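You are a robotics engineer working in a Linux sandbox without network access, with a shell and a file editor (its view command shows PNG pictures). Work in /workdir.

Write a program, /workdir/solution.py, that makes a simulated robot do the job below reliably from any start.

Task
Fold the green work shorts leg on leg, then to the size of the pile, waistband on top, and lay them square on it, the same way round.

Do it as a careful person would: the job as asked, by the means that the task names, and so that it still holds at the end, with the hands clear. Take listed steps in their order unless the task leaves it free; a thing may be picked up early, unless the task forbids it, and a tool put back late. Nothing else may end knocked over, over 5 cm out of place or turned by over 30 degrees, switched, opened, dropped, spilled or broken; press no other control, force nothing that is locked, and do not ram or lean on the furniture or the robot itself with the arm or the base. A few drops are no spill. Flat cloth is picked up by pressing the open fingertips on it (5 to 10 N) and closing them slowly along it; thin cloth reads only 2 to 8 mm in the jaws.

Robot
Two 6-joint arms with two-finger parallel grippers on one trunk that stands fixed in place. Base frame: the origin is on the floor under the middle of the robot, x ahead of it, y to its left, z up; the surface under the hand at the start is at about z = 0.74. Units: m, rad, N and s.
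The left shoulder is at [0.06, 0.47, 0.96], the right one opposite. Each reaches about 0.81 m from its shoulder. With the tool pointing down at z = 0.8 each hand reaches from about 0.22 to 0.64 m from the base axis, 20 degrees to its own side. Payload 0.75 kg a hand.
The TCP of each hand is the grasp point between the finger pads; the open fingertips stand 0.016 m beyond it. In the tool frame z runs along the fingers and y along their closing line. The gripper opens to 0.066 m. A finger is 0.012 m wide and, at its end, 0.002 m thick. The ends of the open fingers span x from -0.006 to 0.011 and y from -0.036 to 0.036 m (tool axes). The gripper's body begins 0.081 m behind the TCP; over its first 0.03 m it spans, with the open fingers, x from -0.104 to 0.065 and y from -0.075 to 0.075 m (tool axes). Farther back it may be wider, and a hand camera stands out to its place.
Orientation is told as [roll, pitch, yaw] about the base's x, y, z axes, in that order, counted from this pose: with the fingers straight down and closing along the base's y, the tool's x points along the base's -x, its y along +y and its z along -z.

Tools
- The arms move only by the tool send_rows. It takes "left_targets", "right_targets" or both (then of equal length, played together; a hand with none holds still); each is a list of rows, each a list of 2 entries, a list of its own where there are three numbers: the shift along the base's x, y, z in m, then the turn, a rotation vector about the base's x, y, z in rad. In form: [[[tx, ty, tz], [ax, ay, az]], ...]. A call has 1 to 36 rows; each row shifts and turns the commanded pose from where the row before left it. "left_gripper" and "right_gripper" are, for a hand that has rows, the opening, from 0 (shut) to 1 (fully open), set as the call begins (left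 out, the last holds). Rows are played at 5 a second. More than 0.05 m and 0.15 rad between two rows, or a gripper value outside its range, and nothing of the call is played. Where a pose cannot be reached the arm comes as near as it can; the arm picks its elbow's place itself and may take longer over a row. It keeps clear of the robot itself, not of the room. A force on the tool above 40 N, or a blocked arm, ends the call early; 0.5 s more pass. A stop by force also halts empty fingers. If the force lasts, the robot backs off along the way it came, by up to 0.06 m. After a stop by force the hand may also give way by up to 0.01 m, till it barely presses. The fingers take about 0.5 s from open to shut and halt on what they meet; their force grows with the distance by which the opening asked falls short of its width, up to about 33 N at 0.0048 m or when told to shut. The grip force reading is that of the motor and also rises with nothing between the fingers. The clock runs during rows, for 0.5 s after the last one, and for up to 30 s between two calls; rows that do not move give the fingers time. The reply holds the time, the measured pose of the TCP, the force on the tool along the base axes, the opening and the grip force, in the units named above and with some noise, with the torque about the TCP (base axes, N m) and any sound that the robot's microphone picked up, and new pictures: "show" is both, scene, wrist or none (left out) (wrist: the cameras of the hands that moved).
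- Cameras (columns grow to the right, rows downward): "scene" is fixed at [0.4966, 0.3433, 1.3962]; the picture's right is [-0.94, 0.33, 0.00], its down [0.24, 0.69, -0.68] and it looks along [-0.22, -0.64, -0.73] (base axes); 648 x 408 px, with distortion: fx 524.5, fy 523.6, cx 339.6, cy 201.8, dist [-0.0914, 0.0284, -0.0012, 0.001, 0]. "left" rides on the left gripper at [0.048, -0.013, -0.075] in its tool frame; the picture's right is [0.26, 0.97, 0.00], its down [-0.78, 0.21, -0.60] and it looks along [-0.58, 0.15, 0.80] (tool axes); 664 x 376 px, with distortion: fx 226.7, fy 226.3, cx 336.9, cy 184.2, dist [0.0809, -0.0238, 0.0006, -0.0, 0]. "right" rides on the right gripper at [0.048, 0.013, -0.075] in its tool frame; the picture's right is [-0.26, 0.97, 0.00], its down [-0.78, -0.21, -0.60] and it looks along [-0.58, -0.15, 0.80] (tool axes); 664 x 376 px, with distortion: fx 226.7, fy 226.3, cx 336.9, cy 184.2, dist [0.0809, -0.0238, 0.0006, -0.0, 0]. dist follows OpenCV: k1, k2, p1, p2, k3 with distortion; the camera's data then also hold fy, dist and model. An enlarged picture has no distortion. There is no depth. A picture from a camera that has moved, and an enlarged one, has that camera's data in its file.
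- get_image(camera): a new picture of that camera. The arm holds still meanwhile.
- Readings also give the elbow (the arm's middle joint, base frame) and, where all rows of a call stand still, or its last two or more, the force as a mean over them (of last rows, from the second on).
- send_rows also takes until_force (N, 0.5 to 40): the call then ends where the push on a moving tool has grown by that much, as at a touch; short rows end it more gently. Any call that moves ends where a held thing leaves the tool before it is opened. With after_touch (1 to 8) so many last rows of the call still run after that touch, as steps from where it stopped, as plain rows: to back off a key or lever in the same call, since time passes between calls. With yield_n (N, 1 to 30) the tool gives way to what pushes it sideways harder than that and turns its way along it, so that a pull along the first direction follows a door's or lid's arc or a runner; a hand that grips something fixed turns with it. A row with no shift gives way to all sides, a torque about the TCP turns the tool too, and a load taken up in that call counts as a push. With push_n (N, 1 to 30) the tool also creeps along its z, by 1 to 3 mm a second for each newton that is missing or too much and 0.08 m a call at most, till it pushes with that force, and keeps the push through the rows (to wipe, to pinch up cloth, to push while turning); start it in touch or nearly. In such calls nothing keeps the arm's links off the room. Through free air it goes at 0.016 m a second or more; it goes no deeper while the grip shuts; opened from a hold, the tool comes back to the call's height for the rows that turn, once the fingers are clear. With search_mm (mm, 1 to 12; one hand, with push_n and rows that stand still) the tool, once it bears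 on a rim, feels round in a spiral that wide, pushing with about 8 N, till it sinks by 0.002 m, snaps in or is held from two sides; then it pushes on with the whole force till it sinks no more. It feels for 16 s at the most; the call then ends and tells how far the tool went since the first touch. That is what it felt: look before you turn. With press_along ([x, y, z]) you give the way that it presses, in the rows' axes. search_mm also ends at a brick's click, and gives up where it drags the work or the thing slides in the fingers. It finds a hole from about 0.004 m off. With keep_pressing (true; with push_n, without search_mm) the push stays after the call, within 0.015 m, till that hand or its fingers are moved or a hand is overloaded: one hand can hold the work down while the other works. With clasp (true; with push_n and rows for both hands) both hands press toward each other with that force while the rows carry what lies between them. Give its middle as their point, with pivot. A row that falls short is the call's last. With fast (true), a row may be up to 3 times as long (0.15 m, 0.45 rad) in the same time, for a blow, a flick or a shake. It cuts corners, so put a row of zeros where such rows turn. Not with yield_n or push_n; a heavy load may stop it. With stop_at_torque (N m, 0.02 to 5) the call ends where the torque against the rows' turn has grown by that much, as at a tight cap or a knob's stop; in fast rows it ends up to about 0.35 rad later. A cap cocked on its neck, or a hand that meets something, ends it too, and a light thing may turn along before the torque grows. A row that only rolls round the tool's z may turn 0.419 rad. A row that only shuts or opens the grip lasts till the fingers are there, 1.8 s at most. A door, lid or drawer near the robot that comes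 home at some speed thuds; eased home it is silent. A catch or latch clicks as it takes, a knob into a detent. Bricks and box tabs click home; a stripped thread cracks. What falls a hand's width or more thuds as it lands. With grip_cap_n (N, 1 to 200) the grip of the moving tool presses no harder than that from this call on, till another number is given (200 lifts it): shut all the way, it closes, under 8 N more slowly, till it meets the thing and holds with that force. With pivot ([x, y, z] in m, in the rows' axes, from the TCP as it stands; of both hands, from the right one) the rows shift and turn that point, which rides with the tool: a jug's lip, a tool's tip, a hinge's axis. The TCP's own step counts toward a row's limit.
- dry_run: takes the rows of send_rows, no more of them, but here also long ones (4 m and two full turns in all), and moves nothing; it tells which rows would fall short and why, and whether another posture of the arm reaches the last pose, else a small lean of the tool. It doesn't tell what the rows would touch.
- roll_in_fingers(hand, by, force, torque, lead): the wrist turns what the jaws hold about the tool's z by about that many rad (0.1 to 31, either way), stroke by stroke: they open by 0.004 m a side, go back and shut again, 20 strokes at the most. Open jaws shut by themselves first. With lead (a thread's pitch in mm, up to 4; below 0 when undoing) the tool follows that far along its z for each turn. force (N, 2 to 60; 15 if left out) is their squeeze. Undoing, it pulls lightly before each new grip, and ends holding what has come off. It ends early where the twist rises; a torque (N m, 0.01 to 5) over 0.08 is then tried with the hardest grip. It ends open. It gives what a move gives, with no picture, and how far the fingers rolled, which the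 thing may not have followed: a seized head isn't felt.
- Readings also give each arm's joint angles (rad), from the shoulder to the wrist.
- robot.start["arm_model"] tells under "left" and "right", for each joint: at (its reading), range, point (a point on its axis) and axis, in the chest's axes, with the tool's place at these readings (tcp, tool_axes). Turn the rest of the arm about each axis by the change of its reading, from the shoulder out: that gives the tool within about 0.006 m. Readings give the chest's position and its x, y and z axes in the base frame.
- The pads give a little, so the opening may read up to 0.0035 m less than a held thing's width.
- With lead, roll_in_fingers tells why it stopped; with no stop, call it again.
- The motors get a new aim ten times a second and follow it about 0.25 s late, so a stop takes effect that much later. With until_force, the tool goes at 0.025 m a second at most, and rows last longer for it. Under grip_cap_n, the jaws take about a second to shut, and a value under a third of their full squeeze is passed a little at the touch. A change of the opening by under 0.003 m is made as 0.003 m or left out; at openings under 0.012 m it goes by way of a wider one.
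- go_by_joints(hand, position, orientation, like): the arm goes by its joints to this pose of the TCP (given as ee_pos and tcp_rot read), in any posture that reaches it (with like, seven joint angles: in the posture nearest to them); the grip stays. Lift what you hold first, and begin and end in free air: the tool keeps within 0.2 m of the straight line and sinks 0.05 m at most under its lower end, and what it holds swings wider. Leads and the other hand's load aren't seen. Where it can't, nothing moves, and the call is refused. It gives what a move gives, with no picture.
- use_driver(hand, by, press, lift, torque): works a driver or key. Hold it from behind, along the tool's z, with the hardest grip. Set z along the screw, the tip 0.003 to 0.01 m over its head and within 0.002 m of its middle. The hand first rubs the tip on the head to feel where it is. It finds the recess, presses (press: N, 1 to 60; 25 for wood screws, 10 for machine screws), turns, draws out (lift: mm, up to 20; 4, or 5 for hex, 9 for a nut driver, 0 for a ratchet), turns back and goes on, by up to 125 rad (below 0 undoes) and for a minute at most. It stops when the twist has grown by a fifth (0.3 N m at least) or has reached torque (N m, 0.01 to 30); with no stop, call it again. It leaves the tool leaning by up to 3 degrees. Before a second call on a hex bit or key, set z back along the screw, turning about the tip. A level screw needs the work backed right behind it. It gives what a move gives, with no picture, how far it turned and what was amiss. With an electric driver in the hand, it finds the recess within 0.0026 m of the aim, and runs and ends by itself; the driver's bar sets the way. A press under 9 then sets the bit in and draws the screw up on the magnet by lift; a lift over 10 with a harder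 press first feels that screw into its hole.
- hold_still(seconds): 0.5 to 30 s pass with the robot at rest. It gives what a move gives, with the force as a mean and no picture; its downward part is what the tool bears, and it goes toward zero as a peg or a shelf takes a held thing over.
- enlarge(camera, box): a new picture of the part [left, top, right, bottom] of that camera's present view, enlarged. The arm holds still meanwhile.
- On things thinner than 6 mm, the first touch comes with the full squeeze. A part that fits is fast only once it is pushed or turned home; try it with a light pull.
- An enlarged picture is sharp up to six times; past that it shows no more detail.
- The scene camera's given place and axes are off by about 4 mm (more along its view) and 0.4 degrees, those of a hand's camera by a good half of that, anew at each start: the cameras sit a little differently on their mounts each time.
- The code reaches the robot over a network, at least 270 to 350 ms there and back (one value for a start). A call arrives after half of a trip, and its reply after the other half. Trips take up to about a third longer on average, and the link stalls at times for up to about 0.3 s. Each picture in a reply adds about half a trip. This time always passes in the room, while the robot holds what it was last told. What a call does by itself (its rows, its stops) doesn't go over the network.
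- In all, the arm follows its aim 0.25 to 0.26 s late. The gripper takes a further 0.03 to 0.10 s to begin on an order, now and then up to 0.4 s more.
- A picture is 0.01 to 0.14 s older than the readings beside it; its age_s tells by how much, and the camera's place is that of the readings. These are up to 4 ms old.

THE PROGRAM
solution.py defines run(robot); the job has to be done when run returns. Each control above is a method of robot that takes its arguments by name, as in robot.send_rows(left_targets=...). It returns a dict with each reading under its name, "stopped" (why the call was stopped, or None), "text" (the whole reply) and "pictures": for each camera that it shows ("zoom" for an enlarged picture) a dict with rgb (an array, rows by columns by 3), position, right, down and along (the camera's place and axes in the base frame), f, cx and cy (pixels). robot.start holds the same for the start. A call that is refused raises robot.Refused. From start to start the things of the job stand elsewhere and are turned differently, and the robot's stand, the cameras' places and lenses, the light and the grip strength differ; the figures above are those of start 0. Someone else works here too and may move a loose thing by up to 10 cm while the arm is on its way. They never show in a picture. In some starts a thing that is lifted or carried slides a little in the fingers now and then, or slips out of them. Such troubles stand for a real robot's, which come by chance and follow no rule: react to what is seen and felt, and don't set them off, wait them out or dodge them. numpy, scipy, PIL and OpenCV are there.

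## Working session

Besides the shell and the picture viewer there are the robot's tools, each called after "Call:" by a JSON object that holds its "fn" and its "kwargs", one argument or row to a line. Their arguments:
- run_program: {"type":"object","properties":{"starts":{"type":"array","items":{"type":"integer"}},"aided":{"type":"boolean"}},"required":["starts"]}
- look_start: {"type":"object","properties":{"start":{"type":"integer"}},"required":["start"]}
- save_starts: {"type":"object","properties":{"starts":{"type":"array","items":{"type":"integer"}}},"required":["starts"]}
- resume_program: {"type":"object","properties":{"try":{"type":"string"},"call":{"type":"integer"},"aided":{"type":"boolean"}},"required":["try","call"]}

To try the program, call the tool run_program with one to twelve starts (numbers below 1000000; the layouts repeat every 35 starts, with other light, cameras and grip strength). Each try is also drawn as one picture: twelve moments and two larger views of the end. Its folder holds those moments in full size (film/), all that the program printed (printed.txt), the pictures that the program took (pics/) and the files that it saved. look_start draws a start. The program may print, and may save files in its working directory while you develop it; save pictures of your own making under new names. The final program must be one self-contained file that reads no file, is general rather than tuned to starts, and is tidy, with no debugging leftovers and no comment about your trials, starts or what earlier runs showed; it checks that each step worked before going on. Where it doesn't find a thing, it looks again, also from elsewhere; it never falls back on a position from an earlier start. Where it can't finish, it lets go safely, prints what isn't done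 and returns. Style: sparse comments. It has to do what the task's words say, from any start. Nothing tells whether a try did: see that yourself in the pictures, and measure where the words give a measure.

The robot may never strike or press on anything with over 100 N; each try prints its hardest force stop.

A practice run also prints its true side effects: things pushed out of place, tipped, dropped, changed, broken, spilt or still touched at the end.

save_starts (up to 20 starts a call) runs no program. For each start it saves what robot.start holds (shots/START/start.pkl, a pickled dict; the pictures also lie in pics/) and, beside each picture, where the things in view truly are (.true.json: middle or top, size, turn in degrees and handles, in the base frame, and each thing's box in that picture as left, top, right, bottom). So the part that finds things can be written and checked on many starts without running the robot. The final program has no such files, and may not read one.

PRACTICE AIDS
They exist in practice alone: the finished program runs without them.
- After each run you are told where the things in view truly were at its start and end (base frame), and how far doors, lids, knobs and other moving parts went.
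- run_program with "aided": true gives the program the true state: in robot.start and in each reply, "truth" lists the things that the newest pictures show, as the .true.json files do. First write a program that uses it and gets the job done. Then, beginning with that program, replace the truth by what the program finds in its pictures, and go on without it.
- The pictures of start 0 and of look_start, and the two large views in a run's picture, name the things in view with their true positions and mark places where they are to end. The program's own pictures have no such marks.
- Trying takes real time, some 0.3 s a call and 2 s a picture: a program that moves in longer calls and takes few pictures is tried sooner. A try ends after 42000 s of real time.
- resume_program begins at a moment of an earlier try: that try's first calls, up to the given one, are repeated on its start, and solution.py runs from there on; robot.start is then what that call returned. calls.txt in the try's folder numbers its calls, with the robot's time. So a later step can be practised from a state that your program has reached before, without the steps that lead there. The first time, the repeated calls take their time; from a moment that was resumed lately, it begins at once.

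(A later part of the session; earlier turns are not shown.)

```bash
cd /workdir && cat dev/rig.py dev/dbg.py dev/v1.py dev/build.py
```

```text
# ---------------------------------------------------------------- motion

class Rig:
    """The two arms, driven in calibrated coordinates. A pose is (fingertips' middle, tool axes)."""

    def __init__(self, robot):
        self.robot, self.now = robot, robot.start
        self.errors = np.zeros(len(SPREAD))
        self.aim = {h: tool(self.now, h) for h in HANDS}
        self.whites = {c: View(c, self.now).white() for c in self.now['pictures']}

    def shifted(self, hand, tip, R, sign):
        """From a pose as read to the true one (sign 1), or back (sign -1)."""
        k = 15 * HANDS.index(hand)
        p, C = tip, R
        for _ in range(1 if sign > 0 else 3):
            e = sign * hinges(hand, p, C, p) @ self.errors[k:k + 9]
            p, C = tip + e[3:], turn(e[:3]) @ R
        return p, C

    def pose(self, hand):
        return self.shifted(hand, *tool(self.now, hand), 1)

    def goal(self, hand):
        return self.shifted(hand, *self.aim[hand], 1)

    def width(self, hand):
        return self.now[hand + '_width']

    def strain(self, hand, tip, R, sink=0.0):
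        return strain(hand, *self.shifted(hand, tip, R, -1), sink).sum()

    def lean(self, hand, tip, R, sink=0.0, cost=(1, 1, 1)):
        """The pose with the least lean from R that the arm can take."""
        p, C = self.shifted(hand, tip, R, -1)
        best = np.zeros(3)
        if strain(hand, p, C, sink).any():
            for span in (1.0, 0.25, 0.06, 0.015):
                v = best + span * TURNS
                best = v[np.argmin(((v * cost)**2).sum(1) + 300 * strain(hand, p, C @ turn(v), sink).sum(0))]
        return tip, R @ turn(best)

    def views(self):
        return [View(c, self.now).place(self.errors).segment(self.whites[c]) for c in self.now['pictures']]

    def send(self, **call):
        self.now = self.robot.send_rows(**call)
        return not (self.now['stopped'] or 'out of reach' in self.now['text'])

    def move(self, paths, step=0.048, grip=None, hold=0, show='none', **options):
        """Plays each hand's list of poses, in step with each other. False if the call ended early."""
        paths = {h: [self.aim[h]] + [self.shifted(h, *q, -1) for q in (p if isinstance(p, list) else [p])] for h, p in paths.items()}
        legs = max(map(len, paths.values()))
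        paths = {h: p + p[-1:] * (legs - len(p)) for h, p in paths.items()}
        spins = {h: np.array([between(a[1], b[1]) for a, b in zip(p, p[1:])]) for h, p in paths.items()}
        length = np.zeros(legs - 1)
        for h, p in paths.items():
            spin = np.linalg.norm(spins[h], axis=1)
            length = np.maximum(length, (np.linalg.norm(np.diff([q[0] for q in p], axis=0), axis=1) + 0.02 * spin) / step)
            length = np.maximum(length, spin / 0.145)
        marks = np.r_[0, np.cumsum(length + 1e-6)]
        count = int(np.ceil(marks[-1]))
        place = np.interp(np.linspace(0, marks[-1], count + 1), marks, np.arange(legs))
        leg = np.minimum(place.astype(int), legs - 2)
        rows = {}
        for h, p in paths.items():
            Rs = [turn(spins[h][i] * k) @ p[i][1] for i, k in zip(leg, place - leg)]
            tcps = [p[i][0] + k * (p[i + 1][0] - p[i][0]) - R @ TIP for i, k, R in zip(leg, place - leg, Rs)]
            rows[h] = [[(tcps[i + 1] - tcps[i]).tolist(), between(Rs[i], Rs[i + 1]).tolist()] for i in range(count)]
            rows[h] += [[[0, 0, 0], [0, 0, 0]]] * hold
        for i in range(0, count + hold, 36):
            call = {h + '_targets': r[i:i + 36] for h, r in rows.items()}
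            if grip is not None:
                call.update({h + '_gripper': grip[h] if isinstance(grip, dict) else grip for h in rows})
            if not self.send(show=show if i + 36 >= count + hold else 'none', **call, **options):
                self.settle(paths)
                return False
        self.aim.update({h: p[-1] for h, p in paths.items()})
        if 'push_n' in options:
            for h in paths:
                self.aim[h] = at(self.aim[h][0], tool(self.now, h)[0][2] - 0.008), self.aim[h][1]
        return True

    def settle(self, hands):
        """Counts the next move from where the hands are, so that it makes up for their lag."""
        self.aim.update({h: tool(self.now, h) for h in hands})

    def stay(self, hands, **options):
        return self.move({h: self.goal(h) for h in hands}, **options)

    def rise(self, hands, dz, **options):
        return self.move({h: self.lean(h, self.goal(h)[0] + dz * Z, self.goal(h)[1]) for h in hands}, **options)

    def route(self, hand, tip, R):
        """A way to the pose on which the wrist turns within its range."""
        start = self.goal(hand)
        yaws = [heading(C[:2, 1] @ rot2(np.pi / 2)) for C in (start[1], R)]
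        arms = [heading(p - SHOULDER[hand]) for p in (start[0], tip)]
        swing = wrap(yaws[1] - arms[1]) - wrap(yaws[0] - arms[0]) + arms[1] - arms[0]
        ks = np.linspace(0, 1, 2 + int(abs(swing) / 0.9))[1:-1]
        return [self.lean(hand, start[0] + k * (tip - start[0]), ori(yaws[0] + k * swing)) for k in ks] + [self.lean(hand, tip, R)]

    def look(self, **stands):
        """Pictures from the given (place, height, yaw, pitch) of each open hand."""
        paths = {h: self.route(h, at(xy, z), ori(yaw, pitch)) for h, (xy, z, yaw, pitch) in stands.items()}
        self.move(paths, grip=1, hold=1, show='both')
        return self.views()

    def hover(self, spots, opening, **options):
        return self.move({h: self.route(h, p + 0.07 * Z, R) + [(p + 0.03 * Z, R)] for h, (p, R) in spots.items()}, grip=opening, **options)

    def press(self, spots, force):
        self.settle(spots)
        return self.move({h: (p + 0.004 * Z, R) for h, (p, R) in spots.items()}, step=0.015, hold=3, push_n=force, press_along=PRESS)

    def stroke(self, paths, step):
        """Slides the cloth under the shut fingertips."""
        first = {h: p[0] for h, p in paths.items()}
        self.hover(first, 0)
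        self.press(first, 2)
        self.move({h: [(at(p, self.goal(h)[0][2]), R) for p, R in path[1:]] for h, path in paths.items()}, step=step, push_n=2, press_along=PRESS)
        self.rise(paths, 0.08)

    def spot(self, hand, xy, yaw, pitch=0.0, stiffness=1.5):
        """The pose on the cloth nearest to the given yaw and pitch that keeps both fingertips level."""
        tip = at(xy, ZT + 0.001)
        p, C = self.shifted(hand, tip, ori(yaw, pitch), -1)
        a, b = (x.ravel() for x in np.meshgrid(D(np.arange(-30, 31, 2)), D(np.arange(-50, 51, 2))))
        Rs = Rot.from_euler('ZY', np.c_[yaw + a, -pitch - b]).as_matrix() @ DOWN
        cost = (stiffness * a)**2 + b**2 + 300 * strain(hand, p, C @ ori(yaw, pitch).T @ Rs, 0.022).sum(0)
        return tip, Rs[cost.argmin()]

    def pinch(self, spots, force):
        self.press(spots, force)
        for _ in range(2):
            off = {h: np.arcsin(R[2, 1]) - np.arcsin(self.pose(h)[1][2, 1]) for h, (_, R) in spots.items()}
            if max(map(abs, off.values())) > D(0.45):
                self.move({h: (self.goal(h)[0], self.goal(h)[1] @ turn([-1.2 * off[h], 0, 0])) for h in spots}, hold=1, push_n=force, press_along=PRESS)
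        self.stay(spots, grip=0, show='wrist')


import time, pickle, sys
np.set_printoptions(precision=4, suppress=True, linewidth=220)
_print = print
def print(*a):
    _print(*a, file=open('out.txt', 'a'))
def angs(R):
    a = np.degrees(Rot.from_matrix(R @ DOWN).as_euler('ZXY'))
    return np.array([a[0], -a[2], a[1]]).round(1)
LOG = []; T0 = time.time()
_send, _move = Rig.send, Rig.move
def send(s, **c):
    ok = _send(s, **c); LOG.append(dict(s.now, errors=s.errors.copy())); return ok
def move(s, paths, **k):
    want = {h: (p[-1] if isinstance(p, list) else p) for h, p in paths.items()}
    ok = _move(s, paths, **k); L = s.now
    f = sys._getframe(1); tag = f.f_code.co_name + '<' + f.f_back.f_code.co_name
    extra = [l for l in L['text'].split('\n') if l and not l.startswith(('left_', 'right_', 't:', 'chest', 'left joints allow', 'right joints allow', 'pictures'))]
    print(f"[{len(LOG)} {tag}] t={L['t']} wall={time.time()-T0:.0f} {L['stopped'] or ''} {extra or ''}")
    for h in paths:
        p, R = s.pose(h)
        print('   ', h[0], p.round(3), angs(R), 'err', (1000*(p - want[h][0])).round(0), np.degrees(between(want[h][1], R) @ R).round(1), 'F', L[h + '_ft_force'], 'Tx', round(L[h + '_wrist_torque'] @ R[:, 0], 2), 'w', L[h + '_width'])
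    t = truth(s)
    if t and L['pictures']: print('    T', np.array(t['own_corners']).round(3).tolist(), 'neck', t['neck'], 'top', t['top_z'], 'open', t['lies_open'])
    return ok
Rig.send, Rig.move = send, move
def truth(s, name='green'):
    for t in s.now.get('truth') or []:
        if t['name'].startswith(name) and (name == 'green' or t['centre'][2] > 0.757): return t
def save():
    pickle.dump(LOG, open('log.pkl', 'wb'))
def variant(robot, table):
    p = robot.start['pictures']['scene']['position']
    return min(table, key=lambda k: np.linalg.norm(np.array(CAMS[k]) - p))
def note(*a):
    def f(x):
        if isinstance(x, dict): return {k: f(v) for k, v in x.items()}
        if isinstance(x, (list, tuple)): return [f(v) for v in x]
        if isinstance(x, np.ndarray): return x.round(4).tolist()
        if isinstance(x, (float, np.floating)): return round(float(x), 4)
        return x
    print('==', *[f(x) for x in a]); NOTES.append((len(LOG), a))
NOTES = []
def save():
    pickle.dump(LOG, open('log.pkl', 'wb')); pickle.dump(NOTES, open('notes.pkl', 'wb'))
def pick_variant(robot):
    T = {17: (0.0, 0), 19: (0.008, 0), 33: (0.016, 0), 31: (0.0, -12), 5: (0.008, -12), 15: (0.016, -12), 10: (0.0, 0), 0: (0.008, 0), 16: (0.016, 0), 28: (0.0, -12), 26: (0.008, -12), 20: (0.016, -12)}
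    k = variant(robot, T); extra, roll = T[k]
    V = dict(extra=extra, roll=roll, off=-0.003, length=0.27); print(k, V)
    return V
import sys, pickle, glob, os
cams={int(os.path.basename(d)):[round(float(x),4) for x in pickle.load(open(d+'/start.pkl','rb'))['pictures']['scene']['position']] for d in glob.glob('shots/*')}
open('solution.py','w').write(''.join(open(f).read()+'\n' for f in sys.argv[1:])+'\nCAMS = '+repr(cams)+'\n')
```

```bash
cd /workdir && cat dev/j1.py
```

```text
# ---------------------------------------------------------------- the job

class Trouble(Exception):
    pass


def fit_pile(views, guess, span):
    edges = gather(views, 0.76, 0.768, 'tan_rim')
    pose = locate(FOLDED, edges, guess, span)
    return pose, support(FOLDED, edges, pose)[0]


def pile_stands(pile):
    return [(loc(pile, -0.03, 0.0), 1.04, pile[2], D(-20)), (loc(pile, -0.02, 0.09), 1.04, pile[2] + D(80), D(-12))]


def survey(rig):
    looks = [rig.views()]
    looks.append(rig.look(left=([0.36, 0.25], 0.93, D(-50), D(-10)), right=([0.36, -0.1], 0.93, D(50), D(-10))))
    pose = locate(FLAT, gather(looks[0], ZT, ZT), np.array([0.22, 0.04, 0]))
    rig.errors, poses = calibrate(looks, [pose] * 2, rig.errors)
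    views = [v.place(rig.errors) for v in looks[0]] + rig.look(right=([0.38, -0.45], 1.04, 0, D(-15)))
    pile, seen = fit_pile(views, np.array([0.43, -0.5, 0]), (0.2, 0.22, 0.6))
    note('survey', poses[-1], pile, seen)
    return poses[-1], pile


def slide(rig, start, end):
    ks = np.linspace(0, 1, 7)
    spots = np.array([(s, l) for s in np.arange(0.08, 0.43, 0.02) for l in np.arange(-0.26, 0.27, 0.02)
                      if abs(l) < np.interp(s, *HALF[5:-1].T) - 0.05 and (s > 0.24 or abs(l) > 0.08)])
    swing = end[2] - start[2]
    track = np.array([(1 - k) * loc(start, 0.23) + k * loc(end, 0.23) + (spots - [0.23, 0]) @ rot2(start[2] + k * swing).T for k in ks])
    cost = {}
    for h in HANDS:
        r = np.linalg.norm(track - SHOULDER[h][:2], axis=2)
        cost[h] = 5 * np.maximum(r.max(0) - 0.6, 0) + 10 * np.maximum(0.26 - track[..., 0].min(0), 0) + 10 * np.maximum(0.3 - r.min(0), 0)
    apart = np.linalg.norm(spots[:, None] - spots, axis=2)
    off = np.linalg.norm((spots[:, None] + spots) / 2 - [0.23, 0], axis=2)
    order = (track[:, :, None, 1] - track[:, None, :, 1]).min(0)
    total = cost['left'][:, None] + cost['right'] - np.minimum(apart, 0.34) + 0.7 * off + 5 * np.maximum(0.24 - apart, 0) + 5 * np.maximum(0.1 - order, 0)
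    pick = np.unravel_index(total.argmin(), total.shape)
    rig.stroke({h: [rig.lean(h, at(p, ZT), ori(swing * (k - 0.5)), 0.025) for p, k in zip(track[:, i], ks)] for h, i in zip(HANDS, pick)}, 0.035)


def swung(pose, angle):
    """The pose of a leg that is turned about the crotch."""
    return np.r_[loc(pose, 0.188) - 0.188 * u(pose[2] + angle), pose[2] + angle]


def find_flat(rig, guess):
    views = rig.look(left=(loc(guess, 0.38, 0.05), 0.95, guess[2], D(8)), right=(loc(guess, 0.08, -0.05), 0.95, guess[2], D(-15)))
    edges = gather(views, ZT - 0.002, ZT + 0.002)
    pose = locate(FLAT, edges, guess, (0.1, 0.1, 0.25))
    seat = refine(SEAT, edges, pose)
    legs = {h: locate(LEG[h], edges, seat, (0.03, 0.03, 0.16)) for h in HANDS}
    note('flat', seat, support(SEAT, edges, seat), *[x for h in HANDS for x in (legs[h], support(LEG[h], edges, legs[h]))])
    return seat, legs


def find_corners(rig, legs):
    edges = gather(rig.views(), ZT - 0.002, ZT + 0.002)
    return {h: locate(LEG[h], edges, legs[h], (0.015, 0.015, 0.08)) for h in HANDS}


def corner(legs, hand):
    return loc(legs[hand], -0.002, 0.034 * SIDE[hand])


def close_legs(rig, seat, legs):
    middle = (corner(legs, 'left') + corner(legs, 'right')) / 2
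    paths = {}
    for h, k in SIDE.items():
        start, shift = loc(legs[h], 0.11, 0.168 * k), middle - corner(legs, h) - k * 0.013 * u(seat[2] + np.pi / 2)
        paths[h] = [rig.lean(h, at(p, ZT), ori(seat[2]), 0.02) for p in (start, start + shift)]
    rig.stroke(paths, 0.015)
    middle = middle + 0.014 * u(seat[2])
    return {h: np.r_[middle - rot2(a) @ [0, 0.036 * k], a] for h, k in SIDE.items() for a in [legs[h][2] + k * D(6.5)]}


def take_hems(rig, seat, legs):
    def hem():
        return {'right': rig.spot('right', (corner(legs, 'left') + corner(legs, 'right')) / 2 + 0.016 * u(seat[2]), seat[2], 0, 4)}

    rig.move({'left': rig.route('left', at(loc(seat, 0.3, 0.2), 0.93), ori(seat[2] + D(60), D(-5)))}, grip=1)
    rig.hover(hem(), 1, show='wrist', hold=1)
    legs = find_corners(rig, legs)
    note('corners', corner(legs, 'left'), corner(legs, 'right'), legs)
    rig.pinch(hem(), 8)
    low = rig.goal('right')
    inset = (rig.pose('right')[0][:2] - (corner(legs, 'left') + corner(legs, 'right')) / 2) @ u(seat[2])
    rig.move({'right': rig.lean('right', low[0] + at(0.008 * u(seat[2]), 0.1), low[1]), 'left': rig.goal('left')}, show='both')
    note('hems', rig.width('right'), inset)
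    return inset


class Bar:
    """Both hands holding cloth on a level line, from the first hand to the second."""

    def __init__(self, rig, first, second, yaws, span=None):
        A, B = rig.pose(first)[0], rig.pose(second)[0]
        self.rig, self.middle, self.angle = rig, (A + B)[:2] / 2, heading(B - A)
        self.start = np.linalg.norm((B - A)[:2])
        self.span = span or self.start + 0.002
        self.hands = {h: (k, yaw, p[2], Rot.from_matrix(ori(self.angle + yaw).T @ rig.goal(h)[1]).as_rotvec())
                      for h, k, yaw, p in zip((first, second), (-0.5, 0.5), yaws, (A, B))}

    def poses(self, middle, angle, z, done=1.0, roll=0.0):
        span = self.start + min(1, 2 * done) * (self.span - self.start)
        return {h: self.rig.lean(h, at(middle + k * span * u(angle), max(z, low if done < 1 else 0)),
                                 turn(roll * at(u(angle), 0)) @ ori(angle + yaw) @ turn((1 - done) * lean), 0.01 if z < 0.8 else -0.005)
                for h, (k, yaw, low, lean) in self.hands.items()}

    def play(self, steps, **options):
        return self.rig.move({h: [q[h] for q in steps] for h in HANDS}, **options)

    def lift(self, middle, angle, height):
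        return [self.poses(self.middle + (middle - self.middle) * k**1.5, self.angle + wrap(angle - self.angle) * k**1.5,
                           ZT + height * min(1, 1.25 * k), k) for k in np.linspace(0, 1, 11)[1:]]

    def lay(self, start, end, angle, top, bottom, roll=0.0):
        return [self.poses(start + (end - start) * k, angle, ZT + bottom + (top - bottom) * (1 - k**1.17), 1, roll * k) for k in np.linspace(0, 1, 9)[1:]]


def clearance(pile):
    """How far to the left of the usual place the folds must be laid."""
    return np.clip(max(loc(pile, s, 0.16)[1] for s in (-0.14, 0.1)) + 0.27, 0, 0.025)


def fold_legs(rig, seat, inset, pile, V):
    waist = {'left': rig.spot('left', loc(seat, 0.44, V['off']), seat[2], 0, 2.5)}
    rig.hover(waist, 1, show='wrist', hold=1)
    rig.pinch(waist, 8)
    grip = (rig.pose('left')[0][:2] - seat[:2]) @ u(seat[2])
    bar = Bar(rig, 'right', 'left', (0, 0), grip + 0.002 - inset + V['extra'])
    note('span', bar.start, bar.span)
    angle = D(82)
    end = np.array([0.265, -0.19 + clearance(pile)]) + bar.span / 2 * u(angle)
    top = end + 0.305 * u(angle - np.pi / 2)
    bar.play(bar.lift(top, angle, 0.315), show='both')
    if min(map(rig.width, HANDS)) < 0.001:
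        raise Trouble('the shorts slipped')
    bar.play(bar.lay(top, end, angle, 0.28, 0.012, D(V['roll'])), show='wrist')
    guess = np.r_[rig.pose('left')[0][:2] - rot2(angle + D(3)) @ [0.44, -0.02], angle + D(3)]
    rig.stay(HANDS, grip=0.8)
    rig.rise(HANDS, 0.09)
    return guess


def find_halved(rig, guess, pile):
    a = guess[2]
    views = rig.look(left=(loc(guess, 0.34, -0.08), 0.99, a - D(90), D(-15)), right=(loc(guess, 0.05, -0.14), 0.99, a, D(-15)))
    above = []
    for stand, left in zip(pile_stands(pile), [(loc(guess, 0.4, -0.11), 0.99, a - D(180), D(-15)), (loc(guess, 0.27, -0.19), 0.99, a - D(270), D(-15))]):
        above += rig.look(left=left, right=stand)
    pile, seen = fit_pile(above, pile, (0.13, 0.13, 0.3))
    edges = gather(views + above, ZT + 0.002, ZT + 0.014)
    pose = locate(HALVED, edges, guess, (0.06, 0.06, 0.2))
    lines = [border(edges, loc(pose, s, l), pose[2] + D(f), n) for s, l, f, n in
             [(0.48, -0.11, 0, 0.17), (0, -0.18, 180, 0.25), (0.21, 0, 90, 0.08), (0.35, 0, 90, 0.22), (0.08, -0.314, -84.7, 0.15), (0.225, -0.2865, -80, 0.07)]]
    note('halved', pose, support(HALVED, edges, pose), lines, 'pile', pile, seen)
    return pose, lines, pile


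def fold_across(rig, pose, lines, pile, V):
    waist, _, spine, _, _, outer = [np.zeros(2) if x is None else x for x in lines]
    s = 0.48 + waist[0] - V['length']
    skew = 0.5 * waist[1]
    A, B = loc(pose, s - 0.09 * skew, spine[0] - 0.024), loc(pose, s + 0.14 * skew, -0.288 - outer[0] + 0.036)
    g, span = heading(B - A), np.linalg.norm(B - A)
    note('across', A, B, span)
    if span < 0.205:
        raise Trouble('too narrow')
    spots = {'left': rig.spot('left', A, g - np.pi, D(-6)), 'right': rig.spot('right', B, g)}
    rig.move({'left': rig.route('left', at(A + [0, 0.03], 0.86), spots['left'][1]), 'right': rig.route('right', at(B - [0, 0.07], 0.88), ori(g, 0.2))}, grip=1)
    rig.hover(spots, 1, show='wrist', hold=1)
    rig.pinch(spots, 7)
    if min(map(rig.width, HANDS)) < 0.001:
        raise Trouble('missed')
    bar = Bar(rig, 'left', 'right', (-np.pi, 0))
    angle = D(-40)
    end = np.array([0.285, -0.06 + clearance(pile)]) + bar.span / 2 * u(angle)
    top = end + 0.23 * u(angle + np.pi / 2)
    bar.play(bar.lift(top, angle, 0.225), show='both')
    bar.play(bar.lay(top, end, angle, 0.185, 0.02), show='wrist')
    a = angle + np.pi / 2
    guess = np.r_[rig.pose('left')[0][:2] - rot2(a) @ [-0.125, 0.133], a]
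    rig.stay(['left'], grip=0.8)
    rig.rise(['left'], 0.1)
    return guess


def find_package(rig, guess):
    a = guess[2]
    views = rig.look(left=(loc(guess, 0.04, 0.1), 1.0, a - D(180), D(-12)))
    views += rig.look(left=(loc(guess, -0.02, 0.11), 1.0, a - D(90), D(-12)))
    edges = gather(views, ZT + 0.008, ZT + 0.028)
    pose = locate(FOLDED, edges, guess, (0.04, 0.04, 0.16))
    lines = [border(edges, loc(pose, s, l), pose[2] + D(f), n) for s, l, f, n in
             [(0, 0.157, 90, 0.24), (0.134, 0.06, 0, 0.17), (-0.136, 0.04, 180, 0.2), (-0.02, -0.141, -85, 0.13)]]
    note('package', pose, support(FOLDED, edges, pose), lines)
    return pose


def tow(start, end, hitch):
    """Grip places and headings that draw the folded shorts from one pose to the other, as a trailer."""
    slant, length = D(49), 0.24
    ways = [u(p[2] + slant) for p in (start, end)]
    A0, A1 = (loc(p, *hitch) + length * w for p, w in zip((start, end), ways))
    T0, T1 = (-np.linalg.norm(A1 - A0) * w for w in ways)
    k = np.linspace(0, 1, 17)[1:, None]
    axle = (2 * k**3 - 3 * k * k + 1) * A0 + (k**3 - 2 * k * k + k) * T0 + (3 * k * k - 2 * k**3) * A1 + (k**3 - k * k) * T1
    ahead = (6 * k * k - 6 * k) * (A0 - A1) + (3 * k * k - 4 * k + 1) * T0 + (3 * k * k - 2 * k) * T1
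    return axle + length * ahead / np.linalg.norm(ahead, axis=1)[:, None], wrap(heading(-ahead.T) - slant)


def lay_on_pile(rig, pose, pile):
    hitch = (rig.pose('right')[0][:2] - pose[:2]) @ rot2(pose[2])
    places, angles = tow(pose, np.r_[loc(pile, -0.003), pile[2]], hitch)
    note('tow', hitch, places[[3, 7, 11, 15]], np.degrees(angles[[3, 7, 11, 15]]))
    heights = np.interp(np.arange(16), [0, 1, 10, 15], [0.815, 0.825, 0.825, 0.797])
    path = [rig.lean('right', at(p, z), ori(a - np.pi / 2)) for p, z, a in zip(places, heights, angles)]
    for i, j in ((0, 6), (6, 10), (10, 13), (13, 16)):
        middle = places[j - 1] - rot2(angles[j - 1]) @ hitch
        eye = np.array([0.36, max(-0.1, middle[1] + 0.22)])
        aim = np.arctan2(np.linalg.norm(middle - eye) - 0.05, 0.3) - D(14)
        watch = rig.lean('left', at(eye, 1.0), ori(heading(middle - eye), aim))
        rig.move({'right': path[i:j], 'left': watch}, show='both', step=0.035, hold=1)
    rig.stay(['right'], grip=0.8)
    rig.rise(['right'], 0.1)
    for stand in pile_stands(pile):
        rig.look(right=stand, left=([0.36, 0.15], 1.0, D(-60), 0))


def run(robot):
    V = pick_variant(robot)
    rig = Rig(robot)
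    try:
        pose, pile = survey(rig)
        x = np.clip(pose[0] - 0.02, 0.232, 0.26)
        goal = np.array([x, np.clip(pose[1], 0.02, 0.055), D(22 + (x - 0.232) * 100)])
        slide(rig, pose, goal)
        seat, legs = find_flat(rig, goal)
        legs = close_legs(rig, seat, legs)
        inset = take_hems(rig, seat, legs)
        guess = fold_legs(rig, seat, inset, pile, V)
        pose, lines, pile = find_halved(rig, guess, pile)
        guess = fold_across(rig, pose, lines, pile, V)
        lay_on_pile(rig, find_package(rig, guess), pile)
    except Trouble as trouble:
        note('trouble', trouble)
    finally:
        save()
```

```bash
cd /workdir && cat dev/an.py dev/fake.py /tmp/f4.py; cat /tmp/a10.py; cat /tmp/b2.py; ls; ls tries | tail -15
```

```text
exec(open('dev/rv.py').read()); exec(open('dev/rig.py').read())
import re
np.set_printoptions(precision=3,suppress=True,linewidth=220,legacy='1.25')
def idx(r,tag):
    return [int(m.group(1))-1 for m in re.finditer(r'^\[(\d+) '+tag, open(f'runs/{r}/out.txt').read(), re.M)]
def notes(r,tag):
    return [eval('['+re.sub(r'(?<=[\]\d}e]) (?=[\[\d\-{N\'a-z])',', ',l[len(tag)+4:].strip()).replace('pile','"pile"')+']') for l in open(f'runs/{r}/out.txt') if l.startswith('== '+tag+' ')]
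def pose(L,i,h):
    g=Rig.__new__(Rig); g.errors=L[i]['errors']; g.now=L[i]; return g.pose(h)
def tr(L,i,name='green'):
    for t in L[i].get('truth') or []:
        if t['name'].startswith(name) and (name=='green' or t['centre'][2]>0.757): return t
def angs(R):
    a = np.degrees(Rot.from_matrix(R @ DOWN).as_euler('ZXY')); return np.array([a[0], -a[2], a[1]]).round(1)
class Top:
    def __init__(s,views,p,z,s0,s1,l0,l1,res=0.001):
        s.p,s.res,s.s1,s.l1=np.array(p),res,s1,l1
        S,Lt=np.meshgrid(np.arange(s1,s0,-res),np.arange(l1,l0,-res),indexing='ij')
        P=s.p[:2]+np.stack([S,Lt],-1)@rot2(p[2]).T
        ims=[]
        for v in views:
            px=v.project(np.dstack([P,np.full_like(S,z)])).astype('f4')
            im=cv2.remap(v.rgb,px[...,0],px[...,1],cv2.INTER_LINEAR).astype('f4')
            d=np.linalg.norm(P-v.o[:2],axis=2)
            ok=cv2.erode((cv2.blur(im,(5,5))[...,1]>55).astype('u1'),np.ones((9,9),'u1')) if len(views)>1 else 1
            ims.append((im,ok*np.exp(-d/0.02)+1e-20))
        s.im=(sum(i*w[...,None] for i,w in ims)/sum(w for i,w in ims)[...,None]).astype('u1').copy()
    def px(s,q):
        q=(np.array(q)[...,:2]-s.p[:2])@rot2(s.p[2]); return np.stack([(s.l1-q[...,1])/s.res,(s.s1-q[...,0])/s.res],-1).round().astype('i4')
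    def poly(s,shape,p=None,c=(255,0,0)):
        p=s.p if p is None else np.array(p); cv2.polylines(s.im,[s.px(p[:2]+shape.polygon@rot2(p[2]).T)],True,c,1)
    def dot(s,q,c=(255,255,0)): cv2.circle(s.im,tuple(int(x) for x in s.px(q)),3,c,-1)
    def text(s,t): cv2.putText(s.im,str(t),(5,20),0,0.6,(255,255,0),2)
import sys, pickle, json, glob, numpy as np
from scipy.spatial.transform import Rotation as Rot
class Fake:
    def __init__(s, g, start, hook=None):
        s.g=g; s.hook=hook
        s.start=pickle.load(open(f'shots/{start}/start.pkl','rb'))
        s.start['truth']=json.load(open(glob.glob(f'shots/{start}/pics/*scene.true.json')[0]))['things']
        s.st=dict(s.start); s.t=0
    def send_rows(s, **k):
        g=s.g; st=dict(s.st); P={}
        for h in ('left','right'):
            p=np.array(st[h+'_ee_pos']); R=g['tool'](st,h)[1]; P[h]=[]
            for d,r in k.get(h+'_targets',[]):
                assert np.linalg.norm(d)<=0.05 and np.linalg.norm(r)<=0.15,(d,r)
                p=p+d; R=Rot.from_rotvec(r).as_matrix()@R; P[h].append(p)
                e=g['strain'](h,p+R@g['TIP'],R)
                if e.max()>0.0085 or e[1:].max()>0.004: print('   !!',h,p,g['angs'](R),e)
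            if not P[h]: P[h]=[p]
            st[h+'_ee_pos']=p.tolist(); st[h+'_tcp_rot']=Rot.from_matrix(R@g['DOWN']).as_euler('xyz').tolist()
            if h+'_gripper' in k: st[h+'_width']=max(0.004,0.066*k[h+'_gripper'])
        n=max(len(P[h]) for h in P)
        dm=min(np.linalg.norm(P['left'][min(i,len(P['left'])-1)]-P['right'][min(i,len(P['right'])-1)]) for i in range(n))
        if dm<0.22: print('   !! hands',dm)
        s.t+=0.2*n+0.9; st['t']=round(s.t,1); st['stopped']=None; st['text']=''
        s.st=st; return st
    def put(s, pose, folded=False):
        loc=s.g['loc']; t=dict(s.st['truth'][0]); t['neck']=list(loc(pose,.478))+[0]
        t['own_corners']=[list(loc(pose,a,-abs(b) if folded else b))+[0] for a,b in ((0,.317),(0,-.317),(.476,-.197),(.476,.197))]
        s.st['truth']=[t]
import sys; sys.path.insert(0,'dev')
from fake import *
src=open('solution.py').read()
VERB=len(sys.argv)==2
for s in sys.argv[1:]:
    g={}; exec(src,g); D=np.radians
    g['save']=lambda:None; g['print']=lambda *a:print(*a) if (VERB and not str(a[0]).startswith('    T')) or (len(a)>1 and a[1] in('tow','trouble')) else None
    g['find_flat']=lambda rig,q:(rig.look(left=(g['loc'](q, 0.38, 0.05), 0.95, q[2], D(8)), right=(g['loc'](q, 0.08, -0.05), 0.95, q[2], D(-15))) and q-[0,0,D(2)],{h:q for h in ('left','right')})
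    g['find_corners']=lambda rig,l:l
    P={'31':[.438,-.55,D(-16)],'19':[.55,-.42,D(-8)],'8':[.36,-.56,D(0)]}
    fp=g['fit_pile']; keep=[]
    def fit_pile(v,q,sp):
        if not keep: keep.append((np.array(P[s]),1) if s in P else fp(v,q,sp))
        return keep[0]
    g['fit_pile']=fit_pile
    sv=g['survey']
    def survey(rig):
        r=sv(rig); g['locate']=lambda sh,e,q,sp=0:q; g['border']=lambda *a:None; print(s,np.round(r,3).tolist()); return r
    g['survey']=survey
    g['calibrate']=lambda l,p,e:(e,p)
    f=Fake(g,s); g['run'](f); print('   t',f.t)
exec(open('dev/an.py').read()); exec(open('dev/j1.py').read())
from scipy.optimize import least_squares
data=[]
for n in '17 31 10 0 28 26'.split():
    r='016_start'+n; L=load(r)
    pk=np.array(notes(r,'package')[0][0]); pile=np.array(notes(r,'halved')[0][4]); hitch=np.array(notes(r,'tow')[0][0])
    pl,an=tow(pk,np.r_[loc(pile,-0.003),pile[2]],hitch)
    I=idx(r,'look<find_package')[-1:]+idx(r,'lay_on_pile<run')[:4]
    tips=np.array([pose(L,i,'right')[0] for i in I]); 
    def ang(i):
        t=tr(L,i); q=np.array(t['own_corners'][2:]+[t['neck']]*2)[:,:2]; return q
    path=np.vstack([tips[0,:2],pl]); k=[0,6,10,13,16]
    off=tips[:,:2]-path[k]; path=path+np.c_[np.interp(np.arange(17),k,off[:,0]),np.interp(np.arange(17),k,off[:,1])]
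    b=np.array([np.mean([heading(q-tips[j,:2]) for q in ang(i)]) for j,i in enumerate(I)])
    print(n,'pk angle',np.degrees(pk[2]).round(1),'bearing',np.degrees(b).round(1),'pile',[tr(L,i,'folded') and (tr(L,i,'folded')['centre'][:2],tr(L,i,'folded')['yaw']) for i in (1,len(L)-1)])
    data.append((path,b))
def sim(path,a,Ln):
    out=[a]
    for p,q in zip(path,path[1:]):
        for _ in range(10):
            d=(q-p)/10; a=a-(d@u(a+np.pi/2))/Ln
        out.append(a)
    return np.array(out)[[0,6,10,13,16]]
def res(x): return np.concatenate([np.degrees(sim(p,b[0]+x[0],x[1])-x[0]-b)[1:] for p,b in data])
s=least_squares(res,[0.3,0.22]); print(np.degrees(s.x[0]),s.x[1]); print(res(s.x).reshape(-1,4).round(1))
def res2(x): return np.concatenate([[np.degrees(sim(p,b[0]+x[0],x[1])-x[0]-b)[1]] for p,b in data])
exec(open('dev/an.py').read()); exec(open('dev/j1.py').read())
import time
def seg(L,i,c):
    start=pickle.load(open(f'shots/{n}/start.pkl','rb'))
    return vw(L,i,c).segment(View(c,start).white())
ims=[];ims2=[]
for n in '33 5 15 20 16 17 19 31 10 0 28 26'.split():
    r='016_start'+n; L=load(r)
    F=notes(r,'flat')[0]; seat=np.array(F[0]); legs={'left':np.array(F[2]),'right':np.array(F[4])}
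    mid=(corner(legs,'left')+corner(legs,'right'))/2+0.014*u(seat[2]); a0=(legs['left'][2]+legs['right'][2])/2
    a=idx(r,'hover<take_hems')[0]; v=seg(L,a,'right')
    g=np.r_[mid+0.015*u(a0),a0]; t0=time.time(); line,c=seam(v,g,0.06); dt=time.time()-t0
    edges=gather([v],ZT-0.002,ZT+0.002)
    B={h:border(edges,loc(line,-0.015,0.04*k),line[2]+np.pi+k*D(6),0.06) for h,k in SIDE.items()}
    T=Top([v],g,ZT+0.002,-0.06,0.09,-0.1,0.1,0.0005); T.dot(mid,(255,0,0)); cv2.line(T.im,tuple(map(int,T.px(line[:2]))),tuple(map(int,T.px(loc(line,0.06)))),(0,255,255),1); T.text(n)
    for q in edges[0]: 
        x,y=T.px(q)
        if 0<=x<400 and 0<=y<300: T.im[y,x]=(255,0,255)
    for h,k in SIDE.items():
        if B[h] is not None: T.dot(loc(line,-0.015,0.04*k)+B[h][0]*u(line[2]+np.pi+k*D(6)))
    ims.append(T.im)
    a=idx(r,'hover<fold_legs')[0]; v=seg(L,a,'left'); g=np.r_[loc(seat,0.42),seat[2]+np.pi]; l2,c2=seam(v,g,0.026)
    T=Top([v],seat,ZT+0.002,0.36,0.51,-0.1,0.1,0.0005); cv2.line(T.im,tuple(map(int,T.px(l2[:2]))),tuple(map(int,T.px(loc(l2,0.03)))),(0,255,255),1); ims2.append(T.im)
    cc=idx(r,'take_hems<run')[-1]; v=seg(L,cc,'right'); p,R=pose(L,cc,'right')
    fr=[]
    for k in(1,-1):
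        P=np.array([(x,k*y,0) for x in np.arange(0.0,0.013,0.002) for y in np.arange(0.006,0.017,0.002)])@R.T+p
        fr.append(v.sample(v.green,v.project(P)).mean())
    print(n,round(c,3),round(c2,3),round(dt,2),B,np.array(fr))
sheet(ims,4); sheet(ims2,4,'dev/o2.png')
dev
pics
runs
shots
solution.py
start0ls: cannot access 'tries': No such file or directory
```

```bash
cd /workdir && cat /tmp/a3.py /tmp/a4.py /tmp/a7.py /tmp/a9.py /tmp/b3.py
```

```text
exec(open('dev/rv.py').read())
np.set_printoptions(precision=3,suppress=True,linewidth=200)
ims=[]
for n in sys.argv[2:]:
    r=sys.argv[1]+'_start'+n; L=load(r)
    T=L[-1]['truth']
    if n==sys.argv[2]:
        for t in T: print({k:v for k,v in t.items() if k not in('box','boxes')})
    N=pickle.load(open(f'runs/{r}/notes.pkl','rb'))
    pile=[a for i,a in N if a[0]=='halved'][0][5]
    for i in(-2,-1):
        v=vw(L,i,'right'); res=0.001
        S,Lt=np.meshgrid(np.arange(0.22,-0.22,-res),np.arange(0.23,-0.23,-res),indexing='ij')
        P=pile[:2]+np.stack([S,Lt],-1)@rot2(pile[2]).T
        px=v.project(np.dstack([P,np.full_like(S,0.785)])).astype('f4')
        im=cv2.remap(v.rgb,px[...,0],px[...,1],cv2.INTER_LINEAR)
        pts=np.c_[(0.23-FOLDED.polygon[:,1])/res,(0.22-FOLDED.polygon[:,0])/res].astype('i4')
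        cv2.polylines(im,[pts],True,(255,0,0),1); cv2.putText(im,n,(5,20),0,0.6,(255,255,0),2); ims.append(im)
sheet(ims,4)
exec(open('dev/rv.py').read()); exec(open('dev/rig.py').read())
import re
np.set_printoptions(precision=3,suppress=True,linewidth=220)
def idx(r,tag):
    return [int(m.group(1))-1 for m in re.finditer(r'^\[(\d+) '+tag, open(f'runs/{r}/out.txt').read(), re.M)]
def pose(L,i,h):
    g=Rig.__new__(Rig); g.errors=L[i]['errors']; g.now=L[i]; return g.pose(h)
def tr(L,i,name='green'):
    for t in L[i].get('truth') or []:
        if t['name'].startswith(name) and (name=='green' or t['centre'][2]>0.757): return t
for n in sys.argv[2:]:
    r=sys.argv[1]+'_start'+n; L=load(r)
    P=[tr(L,i,'folded') for i in range(len(L)) if tr(L,i,'folded')][-1]
    print('##',n,'pile',P['centre'],P['yaw']+90)
    for i in idx(r,'look<find_package')[-1:]+idx(r,'lay_on_pile<run')+[len(L)-1]:
        t=tr(L,i)
        if not t: print(i,'none'); continue
        p=pose(L,i,'right')[0]; oc=np.array(t['own_corners']); nk=np.array(t['neck'])
        print(i,'tip',p,'neck bearing %.1f d %.3f'%(np.degrees(heading(nk-p)),np.linalg.norm((nk-p)[:2])),'waist',[(round(np.degrees(heading(q-p)),1),round(np.linalg.norm((q-p)[:2]),3)) for q in oc[2:]],'hem',[(round(np.degrees(heading(q-p)),1),round(np.linalg.norm((q-p)[:2]),3)) for q in oc[:2]],L[i]['stopped'] or '', 'reach' if 'out of reach' in L[i]['text'] else '')
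    a=D(P['yaw']+90); f=lambda q:((np.array(q)[...,:2]-P['centre'][:2])@rot2(a))
    print('   corners',f(t['corners']).round(3).tolist(),'own',f(oc).round(3).tolist(),'neck',f(nk))
exec(open('dev/an.py').read())
ims=[]
for n in sys.argv[2:]:
    r=sys.argv[1]+'_start'+n; L=load(r)
    h=notes(r,'halved')[0]; p=np.array(h[0]); I=idx(r,'look<find_halved')
    T=Top([vw(L,i,'left') for i in I]+[vw(L,I[0],'right')],p,0.752,-0.04,0.52,-0.37,0.05)
    T.poly(HALVED); t=tr(L,I[0])
    for q in t['own_corners']+[t['neck']]: T.dot(q)
    for q in notes(r,'across')[0][:2]: T.dot(q,(0,0,255))
    f=lambda q:((np.array(q)[...,:2]-p[:2])@rot2(p[2]))
    print(n,f(t['own_corners']).round(3).tolist(),f(t['neck']),np.array(t['own_corners'])[:,2],t['neck'][2])
    T.text(n); ims.append(T.im)
sheet(ims,4)
exec(open('dev/an.py').read())
def fit(a,b):
    a,b=np.array(a),np.array(b); ca,cb=a.mean(0),b.mean(0); H=(a-ca).T@(b-cb); t=np.arctan2(H[0,1]-H[1,0],H[0,0]+H[1,1]); return t,cb-rot2(t)@ca
for n in sys.argv[2:]:
    r=sys.argv[1]+'_start'+n; L=load(r)
    p=np.array(notes(r,'halved')[0][0]); I=idx(r,'look<find_halved'); t=tr(L,I[0])
    f=lambda q:((np.array(q)[...,:2]-p[:2])@rot2(p[2]))
    h=f(t['own_corners']+[t['neck']])
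    j=idx(r,'stay<pinch')[2]; A,B=f(pose(L,j,'left')[0]),f(pose(L,j,'right')[0])
    print('##',n,'A',A,'B',B,'w',L[j]['left_width'],L[j]['right_width'],'half: hem',h[0],h[1],'neck',h[4])
    for name,i in (('laid',idx(r,'look<find_package')[-1]),('end',len(L)-1)):
        t=tr(L,i); e=np.array(t['own_corners']+[t['neck']])[:,:2]
        a,c=fit(e[[2,3,4,4]],h[[2,3,4,4]]); e=e@rot2(a).T+c; C=np.array(t['corners'])[:,:2]@rot2(a).T+c
        C=C[np.argsort(C[:,0])][:2]; C=C[np.argsort(C[:,1])]
        print('   ',name,'hem',e[0],e[1],'dl',(e[:2,1]-h[:2,1]),'waist',e[2],e[3],'neck',e[4],'fold',C[0],C[1],'hitch',rot2(a)@pose(L,i,'right')[0][:2]+c if name=='laid' else '')
exec(open('dev/an.py').read()); exec(open('dev/j1.py').read())
def seg(L,i,c):
    start=pickle.load(open(f'shots/{n}/start.pkl','rb'))
    return vw(L,i,c).segment(View(c,start).white())
ims=[]
for n in '17 31 10 0 28 26'.split():
    r='016_start'+n; L=load(r); I=idx(r,'lay_on_pile<run')[:4]
    P=tr(L,1,'folded'); pt=np.r_[P['centre'][:2],D(P['yaw']+90)]; pile=np.array(notes(r,'halved')[0][4])
    out=[]
    for i in I[:2]:
        p,s=fit_pile([seg(L,i,'left')],pile,(0.03,0.03,0.1)); out.append(((p-pt)*[1000,1000,57.3]).round(0).tolist()+[round(s,2)])
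    print(n,'right est',((pile-pt)*[1000,1000,57.3]).round(1),'left',out,'neck z',[tr(L,i)['neck'][2] for i in I])
    for i in I[2:]:
        v=seg(L,i,'left'); T=Top([v],pt,0.775,-0.22,0.3,-0.2,0.3,0.00125); T.poly(FOLDED); t=tr(L,i)
        for q in t['corners']+[t['neck']]+t['own_corners']: T.dot(q)
        T.dot(pose(L,i,'right')[0],(0,0,255))
        g,nn,px=v.edges(v.rim,0.775,0.775)
        for x,y in T.px(g):
            if 0<=x<400 and 0<=y<416: cv2.circle(T.im,(int(x),int(y)),1,(255,0,255),-1)
        T.text(n); ims.append(T.im)
sheet(ims,4)
```

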